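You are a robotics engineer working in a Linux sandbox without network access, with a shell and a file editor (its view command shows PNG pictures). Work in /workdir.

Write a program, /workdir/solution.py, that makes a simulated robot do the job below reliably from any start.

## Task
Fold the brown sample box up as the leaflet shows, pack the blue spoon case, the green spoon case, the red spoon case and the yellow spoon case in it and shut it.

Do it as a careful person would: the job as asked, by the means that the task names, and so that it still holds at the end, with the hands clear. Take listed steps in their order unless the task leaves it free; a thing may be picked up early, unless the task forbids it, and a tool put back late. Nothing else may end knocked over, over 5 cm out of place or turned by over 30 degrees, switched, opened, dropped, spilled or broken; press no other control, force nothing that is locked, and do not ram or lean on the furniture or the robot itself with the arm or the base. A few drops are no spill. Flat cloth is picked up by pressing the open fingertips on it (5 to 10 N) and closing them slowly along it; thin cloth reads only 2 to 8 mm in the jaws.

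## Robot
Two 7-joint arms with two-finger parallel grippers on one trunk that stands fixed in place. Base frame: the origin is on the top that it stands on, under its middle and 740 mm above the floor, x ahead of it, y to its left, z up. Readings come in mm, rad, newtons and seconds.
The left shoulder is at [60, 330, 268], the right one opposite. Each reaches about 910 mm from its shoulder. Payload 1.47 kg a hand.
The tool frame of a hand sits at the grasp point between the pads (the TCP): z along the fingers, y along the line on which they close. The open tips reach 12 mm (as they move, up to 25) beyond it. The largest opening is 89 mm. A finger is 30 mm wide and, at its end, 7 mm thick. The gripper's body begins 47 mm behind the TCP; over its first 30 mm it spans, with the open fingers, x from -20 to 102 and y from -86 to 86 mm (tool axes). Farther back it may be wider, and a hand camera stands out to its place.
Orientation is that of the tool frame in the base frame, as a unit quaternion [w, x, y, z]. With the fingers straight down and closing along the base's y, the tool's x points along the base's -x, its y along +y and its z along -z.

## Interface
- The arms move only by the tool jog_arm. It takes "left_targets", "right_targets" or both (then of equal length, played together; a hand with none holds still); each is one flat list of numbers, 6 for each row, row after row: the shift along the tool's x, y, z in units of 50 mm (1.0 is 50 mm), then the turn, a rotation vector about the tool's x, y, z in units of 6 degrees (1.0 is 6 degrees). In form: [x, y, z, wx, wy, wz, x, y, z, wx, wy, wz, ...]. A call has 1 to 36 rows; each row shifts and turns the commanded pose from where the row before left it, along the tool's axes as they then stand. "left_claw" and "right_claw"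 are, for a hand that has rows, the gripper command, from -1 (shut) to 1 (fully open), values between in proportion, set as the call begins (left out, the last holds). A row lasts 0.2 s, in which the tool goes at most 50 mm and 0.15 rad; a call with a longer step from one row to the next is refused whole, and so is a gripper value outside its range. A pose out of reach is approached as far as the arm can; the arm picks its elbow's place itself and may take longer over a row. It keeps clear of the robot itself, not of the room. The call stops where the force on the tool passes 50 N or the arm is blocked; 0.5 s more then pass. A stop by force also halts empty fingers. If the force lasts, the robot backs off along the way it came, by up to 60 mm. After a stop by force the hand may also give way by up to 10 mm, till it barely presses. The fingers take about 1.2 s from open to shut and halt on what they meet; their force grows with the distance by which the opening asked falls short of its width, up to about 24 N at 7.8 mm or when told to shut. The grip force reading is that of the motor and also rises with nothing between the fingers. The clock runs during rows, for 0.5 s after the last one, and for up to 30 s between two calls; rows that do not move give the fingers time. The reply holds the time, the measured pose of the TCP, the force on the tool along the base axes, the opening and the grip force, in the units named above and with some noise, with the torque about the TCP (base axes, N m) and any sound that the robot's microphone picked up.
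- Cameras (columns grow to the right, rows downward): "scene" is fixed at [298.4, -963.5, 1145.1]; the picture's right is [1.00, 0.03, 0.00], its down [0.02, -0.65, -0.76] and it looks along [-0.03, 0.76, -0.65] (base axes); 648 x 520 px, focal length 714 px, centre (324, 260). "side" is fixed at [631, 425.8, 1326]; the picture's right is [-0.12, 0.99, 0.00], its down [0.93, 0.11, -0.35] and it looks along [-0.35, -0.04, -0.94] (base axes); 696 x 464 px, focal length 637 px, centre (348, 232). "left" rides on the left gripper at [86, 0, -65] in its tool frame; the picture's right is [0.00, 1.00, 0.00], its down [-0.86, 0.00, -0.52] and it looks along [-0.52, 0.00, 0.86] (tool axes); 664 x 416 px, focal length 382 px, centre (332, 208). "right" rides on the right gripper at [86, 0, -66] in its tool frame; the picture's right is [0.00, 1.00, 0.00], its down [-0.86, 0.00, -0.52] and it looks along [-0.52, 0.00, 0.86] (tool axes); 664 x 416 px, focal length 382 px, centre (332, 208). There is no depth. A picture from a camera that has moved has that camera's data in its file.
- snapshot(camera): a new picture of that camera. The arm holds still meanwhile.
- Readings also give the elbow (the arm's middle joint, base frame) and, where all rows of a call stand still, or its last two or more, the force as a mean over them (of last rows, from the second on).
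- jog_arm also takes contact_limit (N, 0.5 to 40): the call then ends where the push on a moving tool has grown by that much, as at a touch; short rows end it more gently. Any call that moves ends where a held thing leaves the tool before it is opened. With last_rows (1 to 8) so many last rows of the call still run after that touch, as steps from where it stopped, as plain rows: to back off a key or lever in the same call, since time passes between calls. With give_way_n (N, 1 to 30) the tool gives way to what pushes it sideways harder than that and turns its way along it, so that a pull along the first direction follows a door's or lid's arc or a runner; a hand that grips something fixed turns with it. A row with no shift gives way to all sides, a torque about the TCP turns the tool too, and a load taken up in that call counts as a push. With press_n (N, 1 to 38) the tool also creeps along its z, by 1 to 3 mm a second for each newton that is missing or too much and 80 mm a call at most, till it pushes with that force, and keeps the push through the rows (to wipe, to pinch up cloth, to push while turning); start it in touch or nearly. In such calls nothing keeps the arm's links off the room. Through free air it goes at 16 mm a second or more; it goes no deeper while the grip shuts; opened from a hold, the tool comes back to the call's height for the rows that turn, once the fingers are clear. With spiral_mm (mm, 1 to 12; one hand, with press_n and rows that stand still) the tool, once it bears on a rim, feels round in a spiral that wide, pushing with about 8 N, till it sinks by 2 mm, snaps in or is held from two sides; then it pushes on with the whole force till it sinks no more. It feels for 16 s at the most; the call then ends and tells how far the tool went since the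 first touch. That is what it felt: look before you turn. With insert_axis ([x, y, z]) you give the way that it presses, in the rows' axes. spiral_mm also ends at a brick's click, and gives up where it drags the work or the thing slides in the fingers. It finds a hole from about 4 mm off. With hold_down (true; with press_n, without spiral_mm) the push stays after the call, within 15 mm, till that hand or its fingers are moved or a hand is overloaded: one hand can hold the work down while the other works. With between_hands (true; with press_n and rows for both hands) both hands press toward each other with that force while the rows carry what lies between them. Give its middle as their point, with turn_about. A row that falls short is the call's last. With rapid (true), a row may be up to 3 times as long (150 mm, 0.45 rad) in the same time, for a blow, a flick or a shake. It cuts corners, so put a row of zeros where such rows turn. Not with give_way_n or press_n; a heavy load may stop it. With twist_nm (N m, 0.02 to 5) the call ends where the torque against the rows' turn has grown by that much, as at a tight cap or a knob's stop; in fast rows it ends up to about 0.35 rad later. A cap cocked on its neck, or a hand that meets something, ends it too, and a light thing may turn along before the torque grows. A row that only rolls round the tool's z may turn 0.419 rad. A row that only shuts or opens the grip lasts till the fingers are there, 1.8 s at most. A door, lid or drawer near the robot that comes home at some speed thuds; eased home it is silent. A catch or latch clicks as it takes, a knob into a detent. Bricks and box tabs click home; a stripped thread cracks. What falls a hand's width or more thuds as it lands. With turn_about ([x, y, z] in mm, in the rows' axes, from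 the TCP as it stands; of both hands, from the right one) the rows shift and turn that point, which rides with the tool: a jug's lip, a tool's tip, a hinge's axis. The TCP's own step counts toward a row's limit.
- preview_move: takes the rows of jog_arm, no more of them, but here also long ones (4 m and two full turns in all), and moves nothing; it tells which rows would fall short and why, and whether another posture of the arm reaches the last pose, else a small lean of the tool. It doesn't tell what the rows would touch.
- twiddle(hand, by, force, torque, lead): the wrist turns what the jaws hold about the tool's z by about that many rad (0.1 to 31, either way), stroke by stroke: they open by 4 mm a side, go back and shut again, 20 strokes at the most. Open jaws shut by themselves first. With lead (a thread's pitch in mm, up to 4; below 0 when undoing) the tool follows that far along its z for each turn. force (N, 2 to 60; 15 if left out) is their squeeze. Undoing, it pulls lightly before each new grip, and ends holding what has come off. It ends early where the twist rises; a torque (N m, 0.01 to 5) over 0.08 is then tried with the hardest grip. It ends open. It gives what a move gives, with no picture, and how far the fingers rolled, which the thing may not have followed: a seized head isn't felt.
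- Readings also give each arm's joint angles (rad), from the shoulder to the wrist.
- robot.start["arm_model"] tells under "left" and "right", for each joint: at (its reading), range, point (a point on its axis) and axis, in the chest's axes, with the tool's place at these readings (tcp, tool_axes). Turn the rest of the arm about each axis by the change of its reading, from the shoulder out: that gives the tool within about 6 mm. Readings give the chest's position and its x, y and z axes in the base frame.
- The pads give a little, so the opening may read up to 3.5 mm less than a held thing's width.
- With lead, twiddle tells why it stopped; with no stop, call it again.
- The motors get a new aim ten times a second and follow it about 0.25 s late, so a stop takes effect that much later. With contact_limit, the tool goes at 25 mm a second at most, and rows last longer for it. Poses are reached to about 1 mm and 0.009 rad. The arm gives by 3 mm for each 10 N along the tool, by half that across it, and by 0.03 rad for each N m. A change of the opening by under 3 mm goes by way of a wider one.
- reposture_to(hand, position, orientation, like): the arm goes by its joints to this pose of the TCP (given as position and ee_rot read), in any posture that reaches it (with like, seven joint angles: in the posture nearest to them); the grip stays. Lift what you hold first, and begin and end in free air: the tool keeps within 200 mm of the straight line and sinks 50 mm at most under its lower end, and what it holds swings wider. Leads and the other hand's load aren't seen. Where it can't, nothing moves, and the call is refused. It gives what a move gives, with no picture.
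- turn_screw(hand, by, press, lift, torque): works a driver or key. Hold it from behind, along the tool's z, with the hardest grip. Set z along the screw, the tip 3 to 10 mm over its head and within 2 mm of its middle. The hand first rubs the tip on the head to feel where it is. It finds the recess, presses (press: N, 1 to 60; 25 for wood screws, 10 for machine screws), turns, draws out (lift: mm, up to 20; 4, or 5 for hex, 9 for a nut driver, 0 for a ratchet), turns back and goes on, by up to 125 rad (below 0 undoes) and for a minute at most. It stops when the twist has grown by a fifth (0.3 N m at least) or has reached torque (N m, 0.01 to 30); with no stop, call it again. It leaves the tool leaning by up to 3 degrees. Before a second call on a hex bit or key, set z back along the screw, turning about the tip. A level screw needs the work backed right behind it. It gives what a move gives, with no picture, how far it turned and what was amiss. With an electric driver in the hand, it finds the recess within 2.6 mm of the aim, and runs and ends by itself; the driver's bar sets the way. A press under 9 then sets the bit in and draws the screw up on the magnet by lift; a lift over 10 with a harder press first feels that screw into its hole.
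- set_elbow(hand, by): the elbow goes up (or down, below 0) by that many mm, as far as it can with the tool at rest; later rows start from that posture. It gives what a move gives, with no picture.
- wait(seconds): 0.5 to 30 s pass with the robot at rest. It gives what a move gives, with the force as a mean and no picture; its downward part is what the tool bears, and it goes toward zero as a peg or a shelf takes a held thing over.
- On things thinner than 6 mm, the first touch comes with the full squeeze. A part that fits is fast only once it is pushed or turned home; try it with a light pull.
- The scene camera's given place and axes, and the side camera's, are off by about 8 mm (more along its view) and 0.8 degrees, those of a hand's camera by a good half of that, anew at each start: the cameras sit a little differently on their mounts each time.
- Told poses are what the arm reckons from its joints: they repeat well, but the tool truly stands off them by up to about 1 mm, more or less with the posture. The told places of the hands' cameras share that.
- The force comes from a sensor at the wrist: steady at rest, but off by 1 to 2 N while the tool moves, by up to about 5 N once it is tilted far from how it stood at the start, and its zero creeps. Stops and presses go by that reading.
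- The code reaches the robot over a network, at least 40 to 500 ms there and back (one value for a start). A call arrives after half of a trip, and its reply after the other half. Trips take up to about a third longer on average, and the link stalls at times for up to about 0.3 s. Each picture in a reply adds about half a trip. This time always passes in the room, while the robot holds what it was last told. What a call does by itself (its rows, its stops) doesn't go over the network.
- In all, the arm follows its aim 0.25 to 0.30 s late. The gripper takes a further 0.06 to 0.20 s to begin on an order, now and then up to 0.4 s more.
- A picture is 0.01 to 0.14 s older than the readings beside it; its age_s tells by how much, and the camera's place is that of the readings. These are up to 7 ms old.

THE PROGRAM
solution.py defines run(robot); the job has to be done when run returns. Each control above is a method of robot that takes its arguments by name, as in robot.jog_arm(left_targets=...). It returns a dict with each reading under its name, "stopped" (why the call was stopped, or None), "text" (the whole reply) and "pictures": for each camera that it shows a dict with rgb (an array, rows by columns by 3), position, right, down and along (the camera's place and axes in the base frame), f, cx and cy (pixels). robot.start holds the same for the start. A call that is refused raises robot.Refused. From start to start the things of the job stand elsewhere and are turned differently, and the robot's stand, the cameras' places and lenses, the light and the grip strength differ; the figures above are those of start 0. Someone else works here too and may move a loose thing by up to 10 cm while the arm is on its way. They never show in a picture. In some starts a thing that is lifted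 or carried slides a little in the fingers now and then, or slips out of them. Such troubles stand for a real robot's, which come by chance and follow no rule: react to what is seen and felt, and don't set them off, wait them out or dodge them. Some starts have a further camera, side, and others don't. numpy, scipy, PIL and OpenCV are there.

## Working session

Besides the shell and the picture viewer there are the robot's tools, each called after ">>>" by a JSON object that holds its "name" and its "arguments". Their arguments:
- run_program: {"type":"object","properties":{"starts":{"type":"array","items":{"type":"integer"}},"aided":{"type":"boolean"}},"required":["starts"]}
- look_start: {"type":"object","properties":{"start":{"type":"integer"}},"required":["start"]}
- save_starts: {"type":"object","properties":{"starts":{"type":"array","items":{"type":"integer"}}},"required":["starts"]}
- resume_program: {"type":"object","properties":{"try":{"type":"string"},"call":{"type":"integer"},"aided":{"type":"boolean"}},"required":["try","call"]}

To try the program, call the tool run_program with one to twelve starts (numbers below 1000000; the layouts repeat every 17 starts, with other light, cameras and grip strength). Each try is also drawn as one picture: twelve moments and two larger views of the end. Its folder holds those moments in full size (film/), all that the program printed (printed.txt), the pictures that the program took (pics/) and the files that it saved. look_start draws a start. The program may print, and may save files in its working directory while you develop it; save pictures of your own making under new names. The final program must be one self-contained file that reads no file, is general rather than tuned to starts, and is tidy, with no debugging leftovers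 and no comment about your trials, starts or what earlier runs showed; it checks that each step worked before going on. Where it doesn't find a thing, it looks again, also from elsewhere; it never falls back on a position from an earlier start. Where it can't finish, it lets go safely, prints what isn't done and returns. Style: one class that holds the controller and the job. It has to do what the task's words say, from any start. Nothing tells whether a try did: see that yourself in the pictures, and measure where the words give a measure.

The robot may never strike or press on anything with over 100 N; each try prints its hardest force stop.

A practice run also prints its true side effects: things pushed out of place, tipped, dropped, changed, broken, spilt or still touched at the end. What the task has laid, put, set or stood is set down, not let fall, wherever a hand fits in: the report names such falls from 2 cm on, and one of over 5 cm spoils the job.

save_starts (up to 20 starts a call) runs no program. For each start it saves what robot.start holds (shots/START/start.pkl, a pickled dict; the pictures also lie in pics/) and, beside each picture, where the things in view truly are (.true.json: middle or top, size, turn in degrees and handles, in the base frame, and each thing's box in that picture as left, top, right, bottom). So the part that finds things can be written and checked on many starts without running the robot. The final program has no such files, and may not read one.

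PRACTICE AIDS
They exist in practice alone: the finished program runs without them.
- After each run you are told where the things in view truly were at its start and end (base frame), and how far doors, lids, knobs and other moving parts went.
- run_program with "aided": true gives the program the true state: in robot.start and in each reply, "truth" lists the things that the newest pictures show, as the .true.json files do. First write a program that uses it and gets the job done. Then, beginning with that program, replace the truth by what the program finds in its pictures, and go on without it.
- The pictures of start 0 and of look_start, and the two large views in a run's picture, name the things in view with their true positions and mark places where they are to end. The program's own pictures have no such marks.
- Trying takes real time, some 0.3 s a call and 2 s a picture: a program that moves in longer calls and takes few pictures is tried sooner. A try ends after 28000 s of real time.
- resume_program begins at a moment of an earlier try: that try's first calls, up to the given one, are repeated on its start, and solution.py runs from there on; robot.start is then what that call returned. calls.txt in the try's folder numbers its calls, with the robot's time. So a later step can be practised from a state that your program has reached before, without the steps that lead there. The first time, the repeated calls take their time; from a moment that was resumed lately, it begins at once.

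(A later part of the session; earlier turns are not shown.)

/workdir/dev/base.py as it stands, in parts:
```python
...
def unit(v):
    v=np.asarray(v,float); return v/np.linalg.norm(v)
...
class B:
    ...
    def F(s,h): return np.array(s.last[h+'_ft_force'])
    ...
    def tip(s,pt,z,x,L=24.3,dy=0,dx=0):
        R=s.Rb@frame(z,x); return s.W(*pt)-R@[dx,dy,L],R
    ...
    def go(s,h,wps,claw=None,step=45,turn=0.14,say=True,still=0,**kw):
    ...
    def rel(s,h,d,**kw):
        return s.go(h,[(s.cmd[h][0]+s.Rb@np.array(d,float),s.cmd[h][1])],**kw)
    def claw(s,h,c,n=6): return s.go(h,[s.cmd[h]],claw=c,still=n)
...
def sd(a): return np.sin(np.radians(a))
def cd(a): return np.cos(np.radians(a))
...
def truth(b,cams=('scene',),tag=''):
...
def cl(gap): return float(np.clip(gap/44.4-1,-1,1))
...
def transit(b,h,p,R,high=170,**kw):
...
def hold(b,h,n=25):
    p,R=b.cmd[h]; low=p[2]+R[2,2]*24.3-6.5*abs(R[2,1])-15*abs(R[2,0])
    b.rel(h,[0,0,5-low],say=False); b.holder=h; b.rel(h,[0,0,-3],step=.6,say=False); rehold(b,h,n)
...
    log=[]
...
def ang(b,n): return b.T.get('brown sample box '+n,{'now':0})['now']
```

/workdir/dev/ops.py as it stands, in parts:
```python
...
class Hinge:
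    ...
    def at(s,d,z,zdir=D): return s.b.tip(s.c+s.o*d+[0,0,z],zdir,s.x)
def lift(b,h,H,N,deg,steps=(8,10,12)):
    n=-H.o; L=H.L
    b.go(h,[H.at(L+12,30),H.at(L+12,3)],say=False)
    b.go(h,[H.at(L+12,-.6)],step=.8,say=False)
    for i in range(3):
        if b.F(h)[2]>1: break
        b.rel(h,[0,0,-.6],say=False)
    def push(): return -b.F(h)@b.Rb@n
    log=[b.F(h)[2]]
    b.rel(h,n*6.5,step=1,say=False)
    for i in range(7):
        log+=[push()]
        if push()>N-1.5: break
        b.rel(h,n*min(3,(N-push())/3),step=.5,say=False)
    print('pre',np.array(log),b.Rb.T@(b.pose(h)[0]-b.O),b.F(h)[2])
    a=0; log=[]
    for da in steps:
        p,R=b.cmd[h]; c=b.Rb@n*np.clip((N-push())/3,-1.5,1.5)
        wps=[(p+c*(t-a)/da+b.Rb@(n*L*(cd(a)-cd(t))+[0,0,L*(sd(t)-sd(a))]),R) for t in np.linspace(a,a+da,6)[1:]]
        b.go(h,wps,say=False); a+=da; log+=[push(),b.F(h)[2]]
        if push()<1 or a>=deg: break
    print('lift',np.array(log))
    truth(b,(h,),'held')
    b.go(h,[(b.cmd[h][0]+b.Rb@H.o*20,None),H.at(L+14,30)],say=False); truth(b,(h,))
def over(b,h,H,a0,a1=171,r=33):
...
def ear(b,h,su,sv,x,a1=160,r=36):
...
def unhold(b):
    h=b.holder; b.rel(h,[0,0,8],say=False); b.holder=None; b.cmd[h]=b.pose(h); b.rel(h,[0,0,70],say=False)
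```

>>> {"name": "run_program", "arguments": {"starts": [10], "aided": true}}

```text
start 10: the program ran to its end; ended at 140 s after 78 calls; force stops 1, the hardest at 52 N; side effects: sample box is still touched; picture: runs/023_start10/film.png
truly, at the start (base frame, mm): brown sample box middle [240.0, 2.0, 2.0], turned 112.0 degrees; blue spoon case middle [291.0, 291.0, 14.0], turned 94.0 degrees; brown sample box inside top [239.0, 2.0, 3.0], turned 112.0 degrees; green spoon case middle [289.0, 389.0, 14.0], turned 89.0 degrees; red spoon case middle [217.0, 289.0, 14.0], turned 87.0 degrees; yellow spoon case middle [215.0, 387.0, 14.0], turned 93.0 degrees; blue t-shirt middle [19.0, 601.0, 22.0], its own corners (two of the hem, then the upper outer ends) [[-140.0, 710.0, 40.0], [130.0, 701.0, 34.0], [176.0, 578.0, 20.0], [-119.0, 555.0, 36.0]], the middle of its top edge [54.0, 476.0, 44.0], 23% lying open; laundry basket middle [15.0, 600.0, 25.0], turned 90.0 degrees; brown sample box inner wall middle [374.0, 55.0, 2.0], turned to -0.0 degrees (shut 90.0, open 0.0); brown sample box wall top middle [349.0, 46.0, 2.0], turned to -0.0 degrees (shut 90.0, open 0.0); brown sample box left front ear middle [369.0, -70.0, 2.0], turned to -0.0 degrees (shut 90.0, open 0.0); brown sample box front wall middle [324.0, 36.0, 2.0], turned to -0.0 degrees (shut 90.0, open 0.0); brown sample box left side middle [283.0, -105.0, 2.0], turned to 0.0 degrees (shut 90.0, open 0.0); brown sample box right front ear middle [284.0, 143.0, 2.0], turned to -0.0 degrees (shut 90.0, open 0.0); steel tray middle [253.0, 339.0, 6.0], turned 91.0 degrees; brown sample box right side middle [198.0, 109.0, 2.0], turned to 0.0 degrees (shut 90.0, open 0.0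)
truly, at the end (base frame, mm): brown sample box middle [244.0, -2.0, 2.0], turned 112.0 degrees; blue spoon case middle [291.0, 291.0, 14.0], turned 94.0 degrees; brown sample box inside top [242.0, -3.0, 3.0], turned 112.0 degrees; green spoon case middle [289.0, 389.0, 14.0], turned 89.0 degrees; red spoon case middle [217.0, 289.0, 14.0], turned 87.0 degrees; yellow spoon case middle [215.0, 387.0, 14.0], turned 93.0 degrees; brown sample box left side middle [279.0, -90.0, 25.0], turned to 81.6 degrees (shut 90.0, open 0.0); brown sample box right front ear middle [282.0, 86.0, 29.0], turned to 79.2 degrees (shut 90.0, open 0.0); brown sample box left front ear middle [366.0, -71.0, 22.0], turned to -33.4 degrees (shut 90.0, open 0.0); brown sample box front wall middle [327.0, 32.0, 2.0], turned to 0.1 degrees (shut 90.0, open 0.0); brown sample box wall top middle [352.0, 42.0, 2.0], turned to -0.0 degrees (shut 90.0, open 0.0); brown sample box right side middle [208.0, 86.0, 25.0], turned to 81.6 degrees (shut 90.0, open 0.0); brown sample box inner wall middle [376.0, 52.0, 2.0], turned to -0.0 degrees (shut 90.0, open 0.0); brown sample box left back ear middle [206.0, -136.0, 23.0], turned to -34.2 degrees (shut 90.0, open 0.0); brown sample box back wall middle [160.0, -36.0, 2.0], turned to 0.1 degrees (shut 90.0, open 0.0); brown sample box right back ear middle [124.0, 69.0, 22.0], turned to -37.4 degrees (shut 90.0, open 0.0)
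truly, parts that move: brown sample box inner wall turns from 90 (shut) to 0 (open) degrees: -0 at the start, -0 to -0 on the way, -0 at the end; brown sample box wall top turns from 90 (shut) to 0 (open) degrees: -0 at the start, -0 to -0 on the way, -0 at the end; brown sample box left front ear turns from 90 (shut) to 0 (open) degrees: -0 at the start, -70.3 to -0 on the way, -33.4 at the end; brown sample box front wall turns from 90 (shut) to 0 (open) degrees: -0 at the start, -0 to 0.1 on the way, 0.1 at the end; brown sample box left side turns from 90 (shut) to 0 (open) degrees: 0 at the start, 0 to 159.2 on the way, 81.6 at the end; brown sample box right front ear turns from 90 (shut) to 0 (open) degrees: -0 at the start, -78.4 to 151.8 on the way, 79.2 at the end; brown sample box right side turns from 90 (shut) to 0 (open) degrees: 0 at the start, 0 to 161.1 on the way, 81.6 at the end; brown sample box left back ear turns from 90 (shut) to 0 (open) degrees: 0 at the start, -70.3 to 0 on the way, -34.2 at the end
  T  [240.0, 2.0, 2.0] 112.0 tilt 0 
l [21.  68.6 26.4] err [ 1.8 -6.9  7.2] F [-0.7  5.8 12.3] gap 0.0 H0 stopped in row
hold 5 [-0.7  5.8 12.3]
pre [ 2.1  7.6 10.3 13.2] [  19.8 -145.7   24.2] 1.7
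lift [11.7 -0.1 13.6  0.5 13.2  3.6]
  T held [241.0, 1.0, 2.0] 111.0 tilt 0 LS=31
  T  [241.0, 0.0, 2.0] 111.0 tilt 0 LS=10
r [ 22.  -63.1  40.1] err [ 2.  -2.   7.7] F [-2.  -8.5 16.7] gap 0.0 H9 
  T held [242.0, 1.0, 2.0] 111.0 tilt 0 LS=159 LFE=-70 LBE=-70
  T free [242.0, 1.0, 2.0] 111.0 tilt 0 LS=82 LFE=-34 LBE=-34
hold 5 [-3.9 -1.5 25.9]
pre [ 2.   3.   6.9 11.1 13.5] [ 34.8 143.4  24.2] 12.5
lift [ 8.3 -0.3 11.9 -0.6 14.4  2.7]
  T held [242.0, -1.0, 2.0] 112.0 tilt 0 LS=82 RS=25 LFE=-34 LBE=-34
  T  [242.0, -1.0, 2.0] 112.0 tilt 0 LS=82 RS=7 LFE=-34 LBE=-34
pre [ 2.7  3.6 10.4 10.5] [ 34.9 145.2  24.2] 10.2
lift [ 7.4  1.  10.1  1.3  7.9  0.8]
  T held [243.0, -1.0, 2.0] 112.0 tilt 0 RS=32 LS=82 LFE=-34 LBE=-34
  T  [243.0, -1.0, 2.0] 112.0 tilt 0 LS=82 RS=11 LFE=-34 LBE=-34
l [35.2 60.3 37.5] err [ 0.2 -0.8  5.1] F [-1.5 11.1 22.3] gap 0.0 H26 
  T held [243.0, -2.0, 1.0] 112.0 tilt 0 RFE=-78 RS=161 LS=82 LFE=-33 RBE=-78 LBE=-34
  T free [244.0, -2.0, 2.0] 112.0 tilt 0 LS=82 LFE=-33 RS=84 RFE=-38 LBE=-34 RBE=-38
  T  [244.0, -2.0, 2.0] 112.0 tilt 0 LS=82 LFE=-33 RS=84 RFE=-38 LBE=-34 RBE=-38
l [36.4 62.4 40.3] err [0.6 0.  0. ] F [ 0.9 -0.5  0. ] gap 0.0 H26 
  T held [244.0, -2.0, 2.0] 112.0 tilt 0 RFE=152 RS=82 LS=82 LFE=-33 RBE=-38 LBE=-34
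  T free [244.0, -2.0, 2.0] 112.0 tilt 0 LS=82 RFE=79 LFE=-33 RS=82 LBE=-34 RBE=-37
  T  [244.0, -2.0, 2.0] 112.0 tilt 0 LS=82 RFE=79 LFE=-33 RS=82 LBE=-34 RBE=-37
```

```bash
cd /workdir; python - <<'EOF'
s=open('dev/base.py').read()
i=s.index('def rehold('); j=s.index('def ang(')
s=s[:i]+'''def rehold(b,h,n=22):
    log=[]
    for i in range(10):
        f=b.F(h)[2]; log.append(f)
        if f>n-3: break
        b.rel(h,[0,0,-(1.5 if f<5 else 1 if f<11 else .5)],step=.5,say=False)
    print('hold',np.array(log),b.Rb.T@b.F(h))
'''+s[j:]
open('dev/base.py','w').write(s)
EOF
cat > dev/e12.py <<'EOF'
def run(robot):
    b=B(robot); truth(b,('scene','left','right'))
    X=[1,0,0]; Y=[0,1,0]
    b.holder='right'; rehold(b,'right')
    ear(b,'left',-1,1,X,165)
    unhold(b)
    b.go('right',[b.tip((0,-120,75),D,X)],say=False)
    b.go('left',[b.tip((10,50,75),[0,-sd(15),-cd(15)],X),b.tip((10,50,12),[0,-sd(15),-cd(15)],X)],say=False)
    hold(b,'left',16)
    ear(b,'right',1,-1,X,165)
    ear(b,'right',-1,-1,X,165)
    unhold(b)
    b.go('left',[b.tip((100,100,90),D,X)],say=False)
    Z=unit([.15,.2,-1])
    b.go('right',[b.tip((-25,-20,75),Z,X),b.tip((-25,-20,12),Z,X)],say=False)
    hold(b,'right',22)
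    truth(b,('scene','left','right'))
    b.rel('right',[-50,0,0],step=5); truth(b,('scene','left','right'),'drag')
    unhold(b)
    b.go('right',[b.tip((-25,-20,75),Z,X),b.tip((-25,-20,12),Z,X)],say=False)
    hold(b,'right',25)
    H=Hinge(b,(66.5,0),(1,0),99,Y)
    transit(b,'left',*H.at(120,70),say=False,high=100)
    for N in (11,8,14):
        lift(b,'left',H,N,40,steps=(5,6,7,8))
        if ang(b,'front wall')+ang(b,'wall top')>5: break
    truth(b,('scene','left','right'))
EOF
cat dev/base.py dev/ops.py dev/e12.py > solution.py
```

```text
(no output)
```

>>> {"name": "resume_program", "arguments": {"try": "023_start10", "call": 75, "aided": true}}

```text
start 10: the program ran to its end; ended at 281 s after 111 calls; force stops 1, the hardest at 52 N; side effects: sample box is still touched; picture: runs/024_start10/film.png
truly, at the start (base frame, mm): brown sample box middle [240.0, 2.0, 2.0], turned 112.0 degrees; blue spoon case middle [291.0, 291.0, 14.0], turned 94.0 degrees; brown sample box inside top [239.0, 2.0, 3.0], turned 112.0 degrees; green spoon case middle [289.0, 389.0, 14.0], turned 89.0 degrees; red spoon case middle [217.0, 289.0, 14.0], turned 87.0 degrees; yellow spoon case middle [215.0, 387.0, 14.0], turned 93.0 degrees; blue t-shirt middle [19.0, 601.0, 22.0], its own corners (two of the hem, then the upper outer ends) [[-140.0, 710.0, 40.0], [130.0, 701.0, 34.0], [176.0, 578.0, 20.0], [-119.0, 555.0, 36.0]], the middle of its top edge [54.0, 476.0, 44.0], 23% lying open; laundry basket middle [15.0, 600.0, 25.0], turned 90.0 degrees; brown sample box inner wall middle [374.0, 55.0, 2.0], turned to -0.0 degrees (shut 90.0, open 0.0); brown sample box wall top middle [349.0, 46.0, 2.0], turned to -0.0 degrees (shut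 90.0, open 0.0); brown sample box left front ear middle [369.0, -70.0, 2.0], turned to -0.0 degrees (shut 90.0, open 0.0); brown sample box front wall middle [324.0, 36.0, 2.0], turned to -0.0 degrees (shut 90.0, open 0.0); brown sample box left side middle [283.0, -105.0, 2.0], turned to 0.0 degrees (shut 90.0, open 0.0); brown sample box right front ear middle [284.0, 143.0, 2.0], turned to -0.0 degrees (shut 90.0, open 0.0); steel tray middle [253.0, 339.0, 6.0], turned 91.0 degrees; brown sample box right side middle [198.0, 109.0, 2.0], turned to 0.0 degrees (shut 90.0, open 0.0)
truly, at the end (base frame, mm): brown sample box middle [202.0, -18.0, 1.0], turned 111.0 degrees; blue spoon case middle [291.0, 291.0, 14.0], turned 94.0 degrees; brown sample box inside top [200.0, -18.0, 3.0], turned 111.0 degrees; green spoon case middle [289.0, 389.0, 14.0], turned 89.0 degrees; red spoon case middle [217.0, 289.0, 14.0], turned 87.0 degrees; yellow spoon case middle [215.0, 387.0, 14.0], turned 93.0 degrees; brown sample box inner wall middle [336.0, 33.0, 3.0], turned to -1.2 degrees (shut 90.0, open 0.0); brown sample box left back ear middle [164.0, -109.0, 31.0], turned to 80.2 degrees (shut 90.0, open 0.0); brown sample box back wall middle [117.0, -50.0, 2.0], turned to 0.2 degrees (shut 90.0, open 0.0); brown sample box left side middle [236.0, -109.0, 24.0], turned to 75.9 degrees (shut 90.0, open 0.0); brown sample box wall top middle [311.0, 24.0, 2.0], turned to 4.6 degrees (shut 90.0, open 0.0); brown sample box left front ear middle [290.0, -58.0, 31.0], turned to 80.9 degrees (shut 90.0, open 0.0); brown sample box front wall middle [286.0, 14.0, 2.0], turned to -0.0 degrees (shut 90.0, open 0.0); brown sample box right back ear middle [114.0, 25.0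, 30.0], turned to 81.4 degrees (shut 90.0, open 0.0); brown sample box right side middle [167.0, 73.0, 25.0], turned to 77.0 degrees (shut 90.0, open 0.0); brown sample box right front ear middle [242.0, 71.0, 31.0], turned to 78.5 degrees (shut 90.0, open 0.0)
truly, parts that move: brown sample box inner wall turns from 90 (shut) to 0 (open) degrees: -0 at the start, -1.2 to 14.3 on the way, -1.2 at the end; brown sample box wall top turns from 90 (shut) to 0 (open) degrees: -0 at the start, -0.6 to 22.4 on the way, 4.6 at the end; brown sample box left front ear turns from 90 (shut) to 0 (open) degrees: -0 at the start, -70.3 to 157 on the way, 80.9 at the end; brown sample box front wall turns from 90 (shut) to 0 (open) degrees: -0 at the start, -0 to 14 on the way, -0 at the end; brown sample box left side turns from 90 (shut) to 0 (open) degrees: 0 at the start, 0 to 159.2 on the way, 75.9 at the end; brown sample box right front ear turns from 90 (shut) to 0 (open) degrees: -0 at the start, -78.4 to 151.8 on the way, 78.5 at the end; brown sample box right side turns from 90 (shut) to 0 (open) degrees: 0 at the start, 0 to 161.1 on the way, 77 at the end; brown sample box left back ear turns from 90 (shut) to 0 (open) degrees: 0 at the start, -70.3 to 154.5 on the way, 80.2 at the end
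  T  [244.0, -2.0, 2.0] 112.0 tilt 0 LS=82 RFE=79 LFE=-33 RS=82 LBE=-34 RBE=-37
hold [25.6] [-2.3 -4.  25.6]
l [-32.6  66.   40.8] err [0.5 0.2 0.5] F [ 0.2 -0.5  0.6] gap 0.0 H25 
  T held [244.0, -2.0, 2.0] 112.0 tilt 0 RBE=157 RS=78 LS=82 LFE=-33 RFE=79 LBE=-34
  T free [244.0, -2.0, 2.0] 112.0 tilt 0 LS=82 RBE=82 LFE=-33 RS=77 RFE=79 LBE=-34
hold [-0.1  3.4  6.9 10.3 14.1] [-2.2  3.8 14.1]
r [ 32.7 -65.4  40.2] err [-0.4  0.4 -0.1] F [0.3 0.4 0.3] gap 0.0 H14 
  T held [241.0, -2.0, 2.0] 112.0 tilt 0 LFE=157 RS=77 LS=81 RFE=79 RBE=82 LBE=-34
  T free [241.0, -2.0, 2.0] 112.0 tilt 0 RS=77 RFE=79 LFE=82 RBE=82 LS=81 LBE=-34
r [-33.4 -65.9  40.2] err [-0.3 -0.1 -0.1] F [-0.3  0.4  0.4] gap 0.0 H13 
  T held [242.0, -3.0, 2.0] 112.0 tilt 0 LBE=154 RS=77 LS=76 RFE=79 RBE=82 LFE=82
  T free [242.0, -3.0, 2.0] 112.0 tilt 0 RS=77 RFE=79 LBE=81 RBE=82 LS=76 LFE=82
hold [ 2.   6.5 10.1 10.  13.7 15.9 15.7 18.9 18.8 22.5] [-4.5 -2.  22.5]
  T  [241.0, -2.0, 1.0] 112.0 tilt 0 LBE=81 LS=76 RFE=79 RBE=82 LFE=82 RS=77
r [-72.9 -23.7  28.2] err [5.1 2.3 6.2] F [ 5.5 -1.4 19.7] gap 0.0 H0 
  T drag [206.0, -15.0, 1.0] 111.0 tilt 0 LBE=80 LS=76 RBE=81 LFE=81 RFE=79 RS=77
hold [ 1.6  4.  11.3 11.4 11.5 15.5 15.8 20.3 20.1 23.9] [-3.9 -3.7 23.9]
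pre [ 1.6  0.4  0.6  4.6  7.   9.1  8.9 10.3] [167.1  -0.3  25.4] 0.3
lift [9.3 1.  9.2 1.5 9.3 2.  7.3 2.2]
  T held [202.0, -18.0, 1.0] 111.0 tilt 0 IW=13 LBE=80 WT=14 LS=76 FW=14 LFE=81 RBE=81 RFE=78 RS=77
  T  [202.0, -18.0, 1.0] 111.0 tilt 0 IW=-1 LBE=80 LS=76 WT=-1 LFE=81 FW=1 RBE=81 RS=77 RFE=78
pre [1.5 2.5 5.3 6.5 6.6] [172.2  -0.4  24.2] 1.5
lift [8.1 0.7 6.9 1.  6.3 1.1 0.8 0.4]
  T held [202.0, -18.0, 1.0] 111.0 tilt 0 LBE=80 LS=76 FW=1 LFE=81 RBE=81 RFE=78 RS=77
  T  [202.0, -18.0, 1.0] 111.0 tilt 0 LBE=80 LS=76 LFE=81 FW=1 RBE=81 RS=77 RFE=78
pre [ 1.4  2.2  6.1  9.5 11.2 12.6] [170.9  -0.1  25.9] 0.6
lift [12.5  1.6 11.1  2.3 10.6  2.8  8.2  3.7]
  T held [202.0, -18.0, 1.0] 111.0 tilt 0 IW=14 LBE=80 WT=22 LS=76 FW=10 LFE=81 RBE=81 RFE=78 RS=77
  T  [202.0, -18.0, 1.0] 111.0 tilt 0 IW=-1 LBE=80 LS=76 WT=5 LFE=81 RBE=81 RS=77 RFE=78
  T  [202.0, -18.0, 1.0] 111.0 tilt 0 IW=-1 LBE=80 LS=76 WT=5 LFE=81 RBE=81 RS=77 RFE=78
```

```bash
cd /workdir; grep -n snapshot runs/024_start10/calls.txt | tail -16 | tr '\n' ' '; python - <<'EOF'
s=open('dev/ops.py').read()
i=s.index("    a=0; log=[]"); j=s.index("    print('lift'")
s=s[:i]+'''    a=0; log=[]
    def axial(a): return push()*cd(a)+b.F(h)[2]*sd(a)
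    for da in steps:
        p,R=b.cmd[h]; c=b.Rb@(n*cd(a)-[0,0,sd(a)])*np.clip((N-axial(a))/4,-1.5,1.5)
        wps=[(p+c*(t-a)/da+b.Rb@(n*L*(cd(a)-cd(t))+[0,0,L*(sd(t)-sd(a))]),R) for t in np.linspace(a,a+da,6)[1:]]
        b.go(h,wps,say=False); a+=da; log+=[axial(a),push()*sd(a)-b.F(h)[2]*cd(a)]
        if axial(a)<1.5 or a>=deg: break
'''+s[j:]
s=s.replace("b.go(h,[(b.cmd[h][0]+b.Rb@H.o*20,None),H.at(L+14,30)],say=False)","b.go(h,[(b.cmd[h][0]+b.Rb@(H.o*10+[0,0,10]),None),H.at(L+14,45)],say=False)")
open('dev/ops.py','w').write(s)
EOF
cat > dev/e13.py <<'EOF'
def run(robot):
    b=B(robot); truth(b,('scene','left','right'))
    X=[1,0,0]; Y=[0,1,0]; h='left'
    b.holder='right'; rehold(b,'right')
    H=Hinge(b,(113.5,0),(1,0),52,Y)
    b.go(h,[H.at(70,40)],say=False)
    lift(b,h,H,12,50,steps=(10,12,13,15))
    if ang(b,'wall top')<7: return
    F=Hinge(b,(0,0),(1,0),99,Y)
    P=[F.at(182,1),F.at(170,1)]+[F.at(66.5+95*cd(a)+6.5,1+95*sd(a)-13) for a in np.linspace(8,48,9)]
    b.go(h,P,step=6); truth(b,(h,),'held')
    b.go(h,[F.at(110,62),F.at(90,62)],step=6); truth(b,(h,),'held')
    b.go(h,[F.at(74,70)],step=6); truth(b,(h,),'held')
    b.go(h,[F.at(63.5+33*cd(a)+6.5,48.5+33*sd(a)) for a in (100,115,130,145,160)],step=6); truth(b,(h,'scene'),'held')
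    b.go(h,[F.at(50,56)],claw=cl(40),step=3,still=2); truth(b,(h,),'open')
    b.go(h,[F.at(50,24)],step=3); truth(b,(h,'scene'),'down')
    unhold(b)
    b.go(h,[F.at(63.5,20)],claw=-1,step=4,still=4); print(b.last['text']); truth(b,(h,'scene'),'pinch')
    b.claw(h,cl(30)); b.rel(h,[0,0,60]); truth(b,(h,'scene','right'),'free')
EOF
cat dev/base.py dev/ops.py dev/e13.py > solution.py; sed -n '125,150p' runs/024_start10/calls.txt | tr '\n' ';'
```

```text
103:103 178.6 s snapshot 119:119 195.7 s snapshot 120:120 195.9 s snapshot 121:121 196.2 s snapshot 123:123 199.1 s snapshot 124:124 199.4 s snapshot 125:125 199.6 s snapshot 154:154 241.1 s snapshot 156:156 242.7 s snapshot 167:167 258.4 s snapshot 169:169 260.0 s snapshot 181:181 278.4 s snapshot 183:183 279.7 s snapshot 184:184 279.9 s snapshot 185:185 280.2 s snapshot 186:186 280.4 s snapshot 125 199.6 s snapshot;126 200.8 s jog_arm;127 201.9 s jog_arm;128 203.5 s jog_arm;129 204.4 s jog_arm;130 206.1 s jog_arm;131 207.4 s jog_arm;132 208.7 s jog_arm;133 209.6 s jog_arm;134 210.5 s jog_arm;135 211.4 s jog_arm;136 212.4 s jog_arm;137 213.3 s jog_arm;138 214.2 s jog_arm;139 215.2 s jog_arm;140 219.9 s jog_arm;141 221.0 s jog_arm;142 222.7 s jog_arm;143 224.8 s jog_arm;144 226.7 s jog_arm;145 228.6 s jog_arm;146 230.3 s jog_arm;147 231.7 s jog_arm;148 232.8 s jog_arm;149 234.0 s jog_arm;150 235.7 s jog_arm;
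```

>>> {"name": "resume_program", "arguments": {"try": "024_start10", "call": 139, "aided": true}}

```text
start 10: the program ran to its end; ended at 265 s after 42 calls; force stops 2, the hardest at 51 N; side effects: none; picture: runs/025_start10/film.png
truly, at the start (base frame, mm): brown sample box middle [240.0, 2.0, 2.0], turned 112.0 degrees; blue spoon case middle [291.0, 291.0, 14.0], turned 94.0 degrees; brown sample box inside top [239.0, 2.0, 3.0], turned 112.0 degrees; green spoon case middle [289.0, 389.0, 14.0], turned 89.0 degrees; red spoon case middle [217.0, 289.0, 14.0], turned 87.0 degrees; yellow spoon case middle [215.0, 387.0, 14.0], turned 93.0 degrees; blue t-shirt middle [19.0, 601.0, 22.0], its own corners (two of the hem, then the upper outer ends) [[-140.0, 710.0, 40.0], [130.0, 701.0, 34.0], [176.0, 578.0, 20.0], [-119.0, 555.0, 36.0]], the middle of its top edge [54.0, 476.0, 44.0], 23% lying open; laundry basket middle [15.0, 600.0, 25.0], turned 90.0 degrees; brown sample box inner wall middle [374.0, 55.0, 2.0], turned to -0.0 degrees (shut 90.0, open 0.0); brown sample box wall top middle [349.0, 46.0, 2.0], turned to -0.0 degrees (shut 90.0, open 0.0); brown sample box left front ear middle [369.0, -70.0, 2.0], turned to -0.0 degrees (shut 90.0, open 0.0); brown sample box front wall middle [324.0, 36.0, 2.0], turned to -0.0 degrees (shut 90.0, open 0.0); brown sample box left side middle [283.0, -105.0, 2.0], turned to 0.0 degrees (shut 90.0, open 0.0); brown sample box right front ear middle [284.0, 143.0, 2.0], turned to -0.0 degrees (shut 90.0, open 0.0); steel tray middle [253.0, 339.0, 6.0], turned 91.0 degrees; brown sample box right side middle [198.0, 109.0, 2.0], turned to 0.0 degrees (shut 90.0, open 0.0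)
truly, at the end (base frame, mm): brown sample box middle [160.0, -49.0, 2.0], turned 111.0 degrees; blue spoon case middle [291.0, 291.0, 14.0], turned 94.0 degrees; brown sample box inside top [159.0, -49.0, 3.0], turned 111.0 degrees; green spoon case middle [289.0, 389.0, 14.0], turned 89.0 degrees; red spoon case middle [217.0, 289.0, 14.0], turned 87.0 degrees; yellow spoon case middle [215.0, 387.0, 14.0], turned 93.0 degrees; brown sample box left front ear middle [247.0, -86.0, 29.0], turned to 81.3 degrees (shut 90.0, open 0.0); brown sample box left side middle [194.0, -137.0, 25.0], turned to 81.7 degrees (shut 90.0, open 0.0); brown sample box inner wall middle [267.0, -8.0, 50.0], turned to 1.5 degrees (shut 90.0, open 0.0); brown sample box left back ear middle [122.0, -137.0, 28.0], turned to 80.1 degrees (shut 90.0, open 0.0); brown sample box front wall middle [243.0, -17.0, 11.0], turned to 23.0 degrees (shut 90.0, open 0.0); brown sample box wall top middle [263.0, -9.0, 23.0], turned to 57.7 degrees (shut 90.0, open 0.0); brown sample box right front ear middle [201.0, 37.0, 28.0], turned to 78.9 degrees (shut 90.0, open 0.0); brown sample box back wall middle [76.0, -81.0, 2.0], turned to -0.0 degrees (shut 90.0, open 0.0); brown sample box right back ear middle [73.0, -10.0, 27.0], turned to 81.2 degrees (shut 90.0, open 0.0); brown sample box right side middle [126.0, 39.0, 25.0], turned to 84.4 degrees (shut 90.0, open 0.0)
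truly, parts that move: brown sample box inner wall turns from 90 (shut) to 0 (open) degrees: -0 at the start, -0.9 to 14.9 on the way, 1.5 at the end; brown sample box wall top turns from 90 (shut) to 0 (open) degrees: -0 at the start, -0 to 106.8 on the way, 57.7 at the end; brown sample box left front ear turns from 90 (shut) to 0 (open) degrees: -0 at the start, -33.4 to 157 on the way, 81.3 at the end; brown sample box front wall turns from 90 (shut) to 0 (open) degrees: -0 at the start, -0 to 62 on the way, 23 at the end; brown sample box left side turns from 90 (shut) to 0 (open) degrees: 0 at the start, 0 to 82.2 on the way, 81.7 at the end; brown sample box right front ear turns from 90 (shut) to 0 (open) degrees: -0 at the start, -0 to 89.5 on the way, 78.9 at the end; brown sample box right side turns from 90 (shut) to 0 (open) degrees: 0 at the start, 0 to 84.7 on the way, 84.4 at the end; brown sample box left back ear turns from 90 (shut) to 0 (open) degrees: -34.2 at the start, -34.2 to 154.5 on the way, 80.1 at the end
=14 LFE=81 RBE=81 FW=1 RS=77 RFE=78
l [137.7  -0.7  83.3] err [ 1.1 -0.7  0.4] F [ 3.8 -0.3  1.2] gap 0.0 H24 
  T held [202.0, -18.0, 1.0] 111.0 tilt 0 IW=11 WT=39 LBE=80 LS=76 FW=26 LFE=81 RBE=81 RFE=78 RS=77
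l [91.1 -1.  86.8] err [ 1.1 -1.   0.5] F [3.  0.2 2. ] gap 0.0 H24 
  T held [202.0, -18.0, 1.0] 111.0 tilt 0 IW=12 WT=75 LBE=80 FW=39 LS=76 LFE=81 RFE=78 RBE=81 RS=77
l [74.4 -0.5 94.8] err [ 0.4 -0.5  0.5] F [ 2.8 -0.5  1.4] gap 0.0 H24 
  T held [202.0, -18.0, 1.0] 111.0 tilt 0 IW=9 WT=74 LBE=80 FW=51 LS=76 LFE=81 RFE=78 RBE=81 RS=77
l [42.3 -2.2 89. ] err [ 3.3 -2.2  4.9] F [ 8.4  5.4 12.3] gap 0.0 H15 
  T held [202.0, -18.0, 1.0] 111.0 tilt 0 IW=10 WT=85 LBE=80 FW=62 LS=80 LFE=91 RFE=90 RBE=81 RS=81
l [55.2  0.1 80.7] err [5.2 0.1 0.4] F [12.1  2.8  2. ] gap 38.4 H13 
  T open [201.0, -17.0, 2.0] 111.0 tilt 0 IW=8 LBE=80 WT=98 FW=32 LS=82 LFE=82 RFE=79 RBE=81 RS=84
l [58.2 -6.  73. ] err [ 8.2 -6.  24.7] F [1.4 0.6 2.4] gap 40.0 H4 stopped in row
  T down [200.0, -19.0, 2.0] 111.0 tilt 0 IW=8 LBE=80 WT=105 FW=29 LS=82 LFE=82 RFE=79 RBE=81 RS=85
l [ 64.2 -19.8  87.1] err [  0.7 -19.8  42.8] F [-1.8 -0.2  4.7] gap 2.8 H-3 stopped in row
time_s: 260.2
left_position: [267.0, -14.5, 87.1]
left_ee_rot: [0.023, 0.566, 0.824, -0.032]
left_ft_force: [-1.6, -0.8, 4.7]
left_torque: [-0.03, -0.07, -0.03]
left_finger_gap: 2.8
left_grip_force: 24.8
left_joint angles: [0.166, -0.026, 0.853, 2.538, 0.11, 0.557, 2.866]
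left_elbow: [79.9, 287.0, 561.8]
right_position: [177.9, -67.5, 75.7]
right_ee_rot: [-0.086, 0.98, 0.175, -0.03]
right_ft_force: [2.0, 1.1, -3.4]
right_torque: [-0.18, 0.47, 0.05]
right_finger_gap: 0.0
right_grip_force: 22.7
right_joint angles: [0.675, -0.415, 0.485, 2.923, 0.649, 0.581, 0.232]
right_elbow: [-15.0, -358.1, 555.1]
left joints allow a turn about the tool's z of: [5.934, -0.175]
chest position: [-0.0, 0.1, 268.0]
chest axes: [[1.0, 0.0, 0.0], [0.0, 1.0, 0.0], [0.0, 0.0, 1.0]]
stops so far: 3, the hardest at 52 N
stopped in row 5 (left hand): the force on the tool passed its limit at 51 N (the readings are from after the stop) (hand on the other arm); the commanded pose is now the measured one
  T pinch [160.0, -49.0, 2.0] 111.0 tilt 0 IW=2 WT=63 FW=24 LFE=81 LS=82 LBE=80 RFE=79 RS=84 RBE=81
l [113.1  -5.6  86.7] err [ 0.8  0.5 -0.4] F [0.4 0.1 0.8] gap 30.0 H-0 
l [114.   -5.  145.9] err [ 1.7  1.2 -1.2] F [0.3 0.2 0.1] gap 30.0 H0 
  T free [160.0, -49.0, 2.0] 111.0 tilt 0 LFE=81 LS=82 IW=2 LBE=80 FW=23 WT=58 RFE=79 RBE=81 RS=84
```

```bash
cd /workdir; head -8 runs/025_start10/printed.txt | cut -c1-200; cat > dev/e13.py <<'EOF'
def run(robot):
    b=B(robot); truth(b,('scene','left','right'))
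    X=[1,0,0]; Y=[0,1,0]; h='left'
    b.holder='right'; unhold(b)
    Z=unit([.35,.25,-1])
    b.go('right',[b.tip((-30,-30,75),Z,[0,-1,0]),b.tip((-30,-30,14),Z,[0,-1,0])],say=False)
    hold(b,'right',22)
    H=Hinge(b,(113.5,10),(1,0),52,Y)
    b.go(h,[H.at(70,40)],say=False)
    lift(b,h,H,12,50,steps=(10,12,13,15))
    if ang(b,'wall top')<7: return
    F=Hinge(b,(0,10),(1,0),99,Y)
    P=[F.at(182,1),F.at(170,1)]+[F.at(66.5+95*cd(a)+6.5+a/8,1+95*sd(a)-13) for a in np.linspace(8,52,9)]
    b.go(h,P,step=6); truth(b,(h,),'held')
    b.go(h,[F.at(120,50),F.at(110,30)],step=6); truth(b,(h,),'held')
    b.go(h,[F.at(95,36),F.at(75,38)],step=6); truth(b,(h,),'held')
    b.go(h,[F.at(74,78)],step=6); truth(b,(h,),'held')
    b.go(h,[F.at(63.5+33*cd(a)+6.5,48.5+33*sd(a)) for a in (115,130,145,160)],step=6); truth(b,(h,'scene'),'held')
    b.go(h,[F.at(50,56)],claw=cl(40),step=3,still=2); truth(b,(h,),'open')
    b.go(h,[F.at(50,24)],step=3); truth(b,(h,'scene'),'down')
    b.rel('right',[0,0,8],say=False); b.holder=None; b.go('right',[b.tip((-50,-50,80),Z,[0,-1,0])],say=False)
    b.go(h,[F.at(63.5,20)],claw=-1,step=4,still=4); print(b.last['text'][-300:]); truth(b,(h,'scene'),'pinch')
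    b.claw(h,cl(30)); b.rel(h,[0,0,60]); truth(b,(h,'scene','right'),'free')
EOF
cat dev/base.py dev/ops.py dev/e13.py > solution.py
```

```text
  T  [202.0, -18.0, 1.0] 111.0 tilt 0 LBE=80 LS=76 LFE=81 RBE=81 RFE=78 RS=77
hold [23.9] [-3.9 -3.7 23.9]
pre [ 1.5  2.5  7.6  9.7  9.8 11. ] [171.3  -0.2  25.2] 0.2
lift [11.   0.8 11.7  2.5 11.8  4.   7.2  2.7]
  T held [202.0, -18.0, 1.0] 111.0 tilt 0 IW=15 LBE=80 WT=39 LS=76 LFE=81 RBE=81 RFE=78 RS=77
  T  [202.0, -18.0, 1.0] 111.0 tilt 0 LBE=80 IW=-1 LS=76 WT=14 LFE=81 RBE=81 FW=1 RS=77 RFE=78
l [137.7  -0.7  83.3] err [ 1.1 -0.7  0.4] F [ 3.8 -0.3  1.2] gap 0.0 H24 
  T held [202.0, -18.0, 1.0] 111.0 tilt 0 IW=11 WT=39 LBE=80 LS=76 FW=26 LFE=81 RBE=81 RFE=78 RS=77
```

>>> {"name": "resume_program", "arguments": {"try": "024_start10", "call": 139, "aided": true}}

```text
start 10: the program ran to its end; ended at 265 s after 35 calls; force stops 0; side effects: none; picture: runs/026_start10/film.png
truly, at the start (base frame, mm): brown sample box middle [240.0, 2.0, 2.0], turned 112.0 degrees; blue spoon case middle [291.0, 291.0, 14.0], turned 94.0 degrees; brown sample box inside top [239.0, 2.0, 3.0], turned 112.0 degrees; green spoon case middle [289.0, 389.0, 14.0], turned 89.0 degrees; red spoon case middle [217.0, 289.0, 14.0], turned 87.0 degrees; yellow spoon case middle [215.0, 387.0, 14.0], turned 93.0 degrees; blue t-shirt middle [19.0, 601.0, 22.0], its own corners (two of the hem, then the upper outer ends) [[-140.0, 710.0, 40.0], [130.0, 701.0, 34.0], [176.0, 578.0, 20.0], [-119.0, 555.0, 36.0]], the middle of its top edge [54.0, 476.0, 44.0], 23% lying open; laundry basket middle [15.0, 600.0, 25.0], turned 90.0 degrees; brown sample box inner wall middle [374.0, 55.0, 2.0], turned to -0.0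 degrees (shut 90.0, open 0.0); brown sample box wall top middle [349.0, 46.0, 2.0], turned to -0.0 degrees (shut 90.0, open 0.0); brown sample box left front ear middle [369.0, -70.0, 2.0], turned to -0.0 degrees (shut 90.0, open 0.0); brown sample box front wall middle [324.0, 36.0, 2.0], turned to -0.0 degrees (shut 90.0, open 0.0); brown sample box left side middle [283.0, -105.0, 2.0], turned to 0.0 degrees (shut 90.0, open 0.0); brown sample box right front ear middle [284.0, 143.0, 2.0], turned to -0.0 degrees (shut 90.0, open 0.0); steel tray middle [253.0, 339.0, 6.0], turned 91.0 degrees; brown sample box right side middle [198.0, 109.0, 2.0], turned to 0.0 degrees (shut 90.0, open 0.0)
truly, at the end (base frame, mm): brown sample box middle [179.0, -27.0, 2.0], turned 111.0 degrees; blue spoon case middle [291.0, 291.0, 14.0], turned 94.0 degrees; brown sample box inside top [178.0, -27.0, 3.0], turned 111.0 degrees; green spoon case middle [289.0, 389.0, 14.0], turned 89.0 degrees; red spoon case middle [217.0, 289.0, 14.0], turned 87.0 degrees; yellow spoon case middle [215.0, 387.0, 14.0], turned 93.0 degrees; brown sample box left side middle [214.0, -117.0, 24.0], turned to 75.9 degrees (shut 90.0, open 0.0); brown sample box left back ear middle [142.0, -118.0, 31.0], turned to 80.3 degrees (shut 90.0, open 0.0); brown sample box inner wall middle [313.0, 25.0, 2.0], turned to -0.0 degrees (shut 90.0, open 0.0); brown sample box left front ear middle [267.0, -67.0, 31.0], turned to 80.9 degrees (shut 90.0, open 0.0); brown sample box wall top middle [288.0, 16.0, 2.0], turned to -0.0 degrees (shut 90.0, open 0.0); brown sample box back wall middle [95.0, -59.0, 2.0], turned to 0.1 degrees (shut 90.0, open 0.0); brown sample box front wall middle [263.0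, 6.0, 2.0], turned to 0.3 degrees (shut 90.0, open 0.0); brown sample box right back ear middle [91.0, 16.0, 30.0], turned to 81.4 degrees (shut 90.0, open 0.0); brown sample box right front ear middle [219.0, 63.0, 31.0], turned to 78.5 degrees (shut 90.0, open 0.0); brown sample box right side middle [144.0, 64.0, 25.0], turned to 77.0 degrees (shut 90.0, open 0.0)
truly, parts that move: brown sample box inner wall turns from 90 (shut) to 0 (open) degrees: -0 at the start, -0 to -0 on the way, -0 at the end; brown sample box wall top turns from 90 (shut) to 0 (open) degrees: -0 at the start, -0 to -0 on the way, -0 at the end; brown sample box left front ear turns from 90 (shut) to 0 (open) degrees: -0 at the start, -0 to 80.9 on the way, 80.9 at the end; brown sample box front wall turns from 90 (shut) to 0 (open) degrees: -0 at the start, -0 to 0.3 on the way, 0.3 at the end; brown sample box left side turns from 90 (shut) to 0 (open) degrees: 0 at the start, 0 to 75.9 on the way, 75.9 at the end; brown sample box right front ear turns from 90 (shut) to 0 (open) degrees: -0 at the start, -0 to 78.5 on the way, 78.5 at the end; brown sample box right side turns from 90 (shut) to 0 (open) degrees: 0 at the start, 0 to 77 on the way, 77 at the end; brown sample box left back ear turns from 90 (shut) to 0 (open) degrees: 80.3 at the start, 80.3 to 80.3 on the way, 80.3 at the end
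  T  [202.0, -18.0, 1.0] 111.0 tilt 0 LBE=80 LS=76 LFE=81 RBE=81 RFE=78 RS=77
hold [0.3 0.3 0.4 0.3 0.4 0.4 0.5 0.4 0.5 0.5] [-0.1 -0.3  0.5]
pre [2.8 2.4 2.4 2.4 2.2 2.1 2.3 2.4] [150.7   9.6  24.3] 3.8
lift [ 0.6 -0.3]
  T held [179.0, -27.0, 2.0] 111.0 tilt 0 LS=76 LBE=80 LFE=81 RFE=78 RBE=81 RS=77
  T  [179.0, -27.0, 2.0] 111.0 tilt 0 LS=76 LBE=80 LFE=81 RBE=81 RFE=78 RS=77
```

```bash
cd /workdir; sed -i 's/Z=unit(\[.35,.25,-1\])/Z=unit([.25,0,-1])/; s/(-30,-30,75)/(-30,-48,75)/; s/(-30,-30,14)/(-30,-48,14)/; s/(113.5,10)/(113.5,15)/; s/Hinge(b,(0,10)/Hinge(b,(0,15)/; s/(-50,-50,80)/(-40,-55,80)/' dev/e13.py; python - <<'EOF'
s=open('/workdir/dev/e13.py').read()
s=s.replace("    b.go(h,[F.at(120,50)","    F.c[1]=45; b.go(h,[F.at(120,50)")
open('/workdir/dev/e13.py','w').write(s)
EOF
cat dev/base.py dev/ops.py dev/e13.py > solution.py
```

```text
(no output)
```

>>> {"name": "resume_program", "arguments": {"try": "024_start10", "call": 139, "aided": true}}

```text
start 10: the program ran to its end; ended at 286 s after 54 calls; force stops 0; side effects: none; picture: runs/027_start10/film.png
truly, at the start (base frame, mm): brown sample box middle [240.0, 2.0, 2.0], turned 112.0 degrees; blue spoon case middle [291.0, 291.0, 14.0], turned 94.0 degrees; brown sample box inside top [239.0, 2.0, 3.0], turned 112.0 degrees; green spoon case middle [289.0, 389.0, 14.0], turned 89.0 degrees; red spoon case middle [217.0, 289.0, 14.0], turned 87.0 degrees; yellow spoon case middle [215.0, 387.0, 14.0], turned 93.0 degrees; blue t-shirt middle [19.0, 601.0, 22.0], its own corners (two of the hem, then the upper outer ends) [[-140.0, 710.0, 40.0], [130.0, 701.0, 34.0], [176.0, 578.0, 20.0], [-119.0, 555.0, 36.0]], the middle of its top edge [54.0, 476.0, 44.0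], 23% lying open; laundry basket middle [15.0, 600.0, 25.0], turned 90.0 degrees; brown sample box inner wall middle [374.0, 55.0, 2.0], turned to -0.0 degrees (shut 90.0, open 0.0); brown sample box wall top middle [349.0, 46.0, 2.0], turned to -0.0 degrees (shut 90.0, open 0.0); brown sample box left front ear middle [369.0, -70.0, 2.0], turned to -0.0 degrees (shut 90.0, open 0.0); brown sample box front wall middle [324.0, 36.0, 2.0], turned to -0.0 degrees (shut 90.0, open 0.0); brown sample box left side middle [283.0, -105.0, 2.0], turned to 0.0 degrees (shut 90.0, open 0.0); brown sample box right front ear middle [284.0, 143.0, 2.0], turned to -0.0 degrees (shut 90.0, open 0.0); steel tray middle [253.0, 339.0, 6.0], turned 91.0 degrees; brown sample box right side middle [198.0, 109.0, 2.0], turned to 0.0 degrees (shut 90.0, open 0.0)
truly, at the end (base frame, mm): brown sample box middle [198.0, -11.0, 2.0], turned 114.0 degrees; blue spoon case middle [291.0, 291.0, 14.0], turned 94.0 degrees; brown sample box inside top [197.0, -12.0, 3.0], turned 114.0 degrees; green spoon case middle [289.0, 389.0, 14.0], turned 89.0 degrees; red spoon case middle [217.0, 289.0, 14.0], turned 87.0 degrees; yellow spoon case middle [215.0, 387.0, 14.0], turned 93.0 degrees; brown sample box left back ear middle [165.0, -105.0, 31.0], turned to 78.2 degrees (shut 90.0, open 0.0); brown sample box right front ear middle [235.0, 76.0, 28.0], turned to 79.4 degrees (shut 90.0, open 0.0); brown sample box left side middle [238.0, -100.0, 25.0], turned to 76.1 degrees (shut 90.0, open 0.0); brown sample box front wall middle [281.0, 26.0, 4.0], turned to 5.6 degrees (shut 90.0, open 0.0); brown sample box right side middle [160.0, 75.0, 25.0], turned to 84.4 degrees (shut 90.0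, open 0.0); brown sample box wall top middle [305.0, 36.0, 7.0], turned to 14.6 degrees (shut 90.0, open 0.0); brown sample box back wall middle [116.0, -47.0, 2.0], turned to -0.0 degrees (shut 90.0, open 0.0); brown sample box inner wall middle [327.0, 46.0, 17.0], turned to 1.5 degrees (shut 90.0, open 0.0); brown sample box left front ear middle [288.0, -47.0, 31.0], turned to 80.9 degrees (shut 90.0, open 0.0); brown sample box right back ear middle [109.0, 24.0, 27.0], turned to 81.4 degrees (shut 90.0, open 0.0)
truly, parts that move: brown sample box inner wall turns from 90 (shut) to 0 (open) degrees: -0 at the start, -0 to 15.3 on the way, 1.5 at the end; brown sample box wall top turns from 90 (shut) to 0 (open) degrees: -0 at the start, -0 to 38.8 on the way, 14.6 at the end; brown sample box left front ear turns from 90 (shut) to 0 (open) degrees: -0 at the start, -0 to 80.9 on the way, 80.9 at the end; brown sample box front wall turns from 90 (shut) to 0 (open) degrees: -0 at the start, -0 to 6.4 on the way, 5.6 at the end; brown sample box left side turns from 90 (shut) to 0 (open) degrees: 0 at the start, 0 to 76.1 on the way, 76.1 at the end; brown sample box right front ear turns from 90 (shut) to 0 (open) degrees: -0 at the start, -0 to 93.1 on the way, 79.4 at the end; brown sample box right side turns from 90 (shut) to 0 (open) degrees: 0 at the start, 0 to 86.9 on the way, 84.4 at the end; brown sample box left back ear turns from 90 (shut) to 0 (open) degrees: 80.3 at the start, 78.2 to 80.3 on the way, 78.2 at the end
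  T  [202.0, -18.0, 1.0] 111.0 tilt 0 LBE=80 LS=76 LFE=81 RBE=81 RFE=78 RS=77
hold [ 1.6  6.5 12.5 12.3 19.4] [-4.4 -6.2 19.4]
pre [ 1.9  4.5  7.5  9.  10.4 10.4 10.9] [171.5  15.7  24.5] 0.3
lift [12.3  0.8 11.6  2.3 12.4  4.   7.8  3.1]
  T held [201.0, -16.0, 1.0] 111.0 tilt 0 LBE=78 IW=15 LS=76 WT=39 RFE=78 LFE=81 RBE=81 RS=77
  T  [202.0, -16.0, 2.0] 111.0 tilt 0 LBE=78 LS=76 IW=1 WT=14 LFE=81 FW=1 RBE=81 RFE=78 RS=77
l [138.   14.8  87.2] err [-0.  -0.2  0. ] F [0.7 0.2 0.7] gap 0.0 H17 
  T held [202.0, -16.0, 2.0] 111.0 tilt 0 LBE=78 LS=76 IW=2 WT=15 FW=6 RFE=78 LFE=81 RBE=81 RS=77
l [110.3  45.1  54.3] err [0.3 0.1 0. ] F [0.4 0.2 0.6] gap 0.0 H16 
  T held [202.0, -15.0, 2.0] 111.0 tilt 0 LBE=78 RFE=78 LS=76 WT=15 IW=2 FW=6 LFE=81 RBE=81 RS=77
l [74.8 44.5 62.3] err [-0.2 -0.5  0. ] F [0.7 0.1 0.5] gap 0.0 H15 
  T held [202.0, -15.0, 2.0] 111.0 tilt 0 LBE=78 RFE=93 LS=76 FW=6 WT=15 IW=2 RS=77 LFE=81 RBE=81
l [ 74.2  44.5 102.1] err [ 0.2 -0.5 -0.2] F [0.4 0.1 0.7] gap 0.0 H17 
  T held [202.0, -15.0, 2.0] 111.0 tilt 0 LBE=78 LS=76 RFE=79 LFE=81 FW=6 WT=15 IW=2 RS=77 RBE=81
l [39.  44.5 83.6] err [ 0.  -0.5 -0.5] F [ 0.4 -0.   0.5] gap 0.0 H16 
  T held [202.0, -15.0, 2.0] 111.0 tilt 0 LBE=78 LS=76 RFE=79 RS=77 FW=6 LFE=81 WT=15 RBE=81 IW=2
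l [50.7 44.6 80.5] err [ 0.7 -0.4  0.2] F [0.1 0.2 0.4] gap 40.0 H16 
  T open [202.0, -15.0, 2.0] 111.0 tilt 0 LBE=78 RFE=79 LS=76 RS=77 FW=6 LFE=81 WT=15 IW=2 RBE=81
l [50.3 44.8 48.2] err [ 0.3 -0.2 -0.1] F [0.3 0.2 0.6] gap 40.8 H11 
  T down [199.0, -12.0, 2.0] 114.0 tilt 0 RFE=81 LBE=78 LS=76 FW=6 RS=85 WT=15 IW=2 LFE=81 RBE=81
l [63.5 44.  45.8] err [-0.  -1.   1.5] F [ 0.2 -1.1  3.3] gap 2.8 H0 
joint angles: [0.969, -0.637, 0.325, 3.035, 0.021, 0.546, 2.389]
right_elbow: [-30.0, -431.0, 532.8]
left joints allow a turn about the tool's z of: [5.934, -0.873]
chest position: [-0.0, 0.1, 268.0]
chest axes: [[1.0, 0.0, 0.0], [0.0, 1.0, 0.0], [0.0, 0.0, 1.0]]
stops so far: 1, the hardest at 52 N
  T pinch [198.0, -11.0, 2.0] 114.0 tilt 0 RFE=90 FW=6 LBE=78 WT=15 RS=84 IW=2 LS=76 LFE=81 RBE=81
l [64.1 43.6 44.3] err [ 0.1 -0.1 -0. ] F [0.4 0.1 0.6] gap 30.0 H0 
l [ 64.   43.5 104.6] err [ 0.  -0.2  0.3] F [0.2 0.6 0.8] gap 30.0 H0 
  T free [198.0, -11.0, 2.0] 114.0 tilt 0 LBE=78 RFE=79 LS=76 FW=6 RS=84 WT=15 IW=2 LFE=81 RBE=81
```

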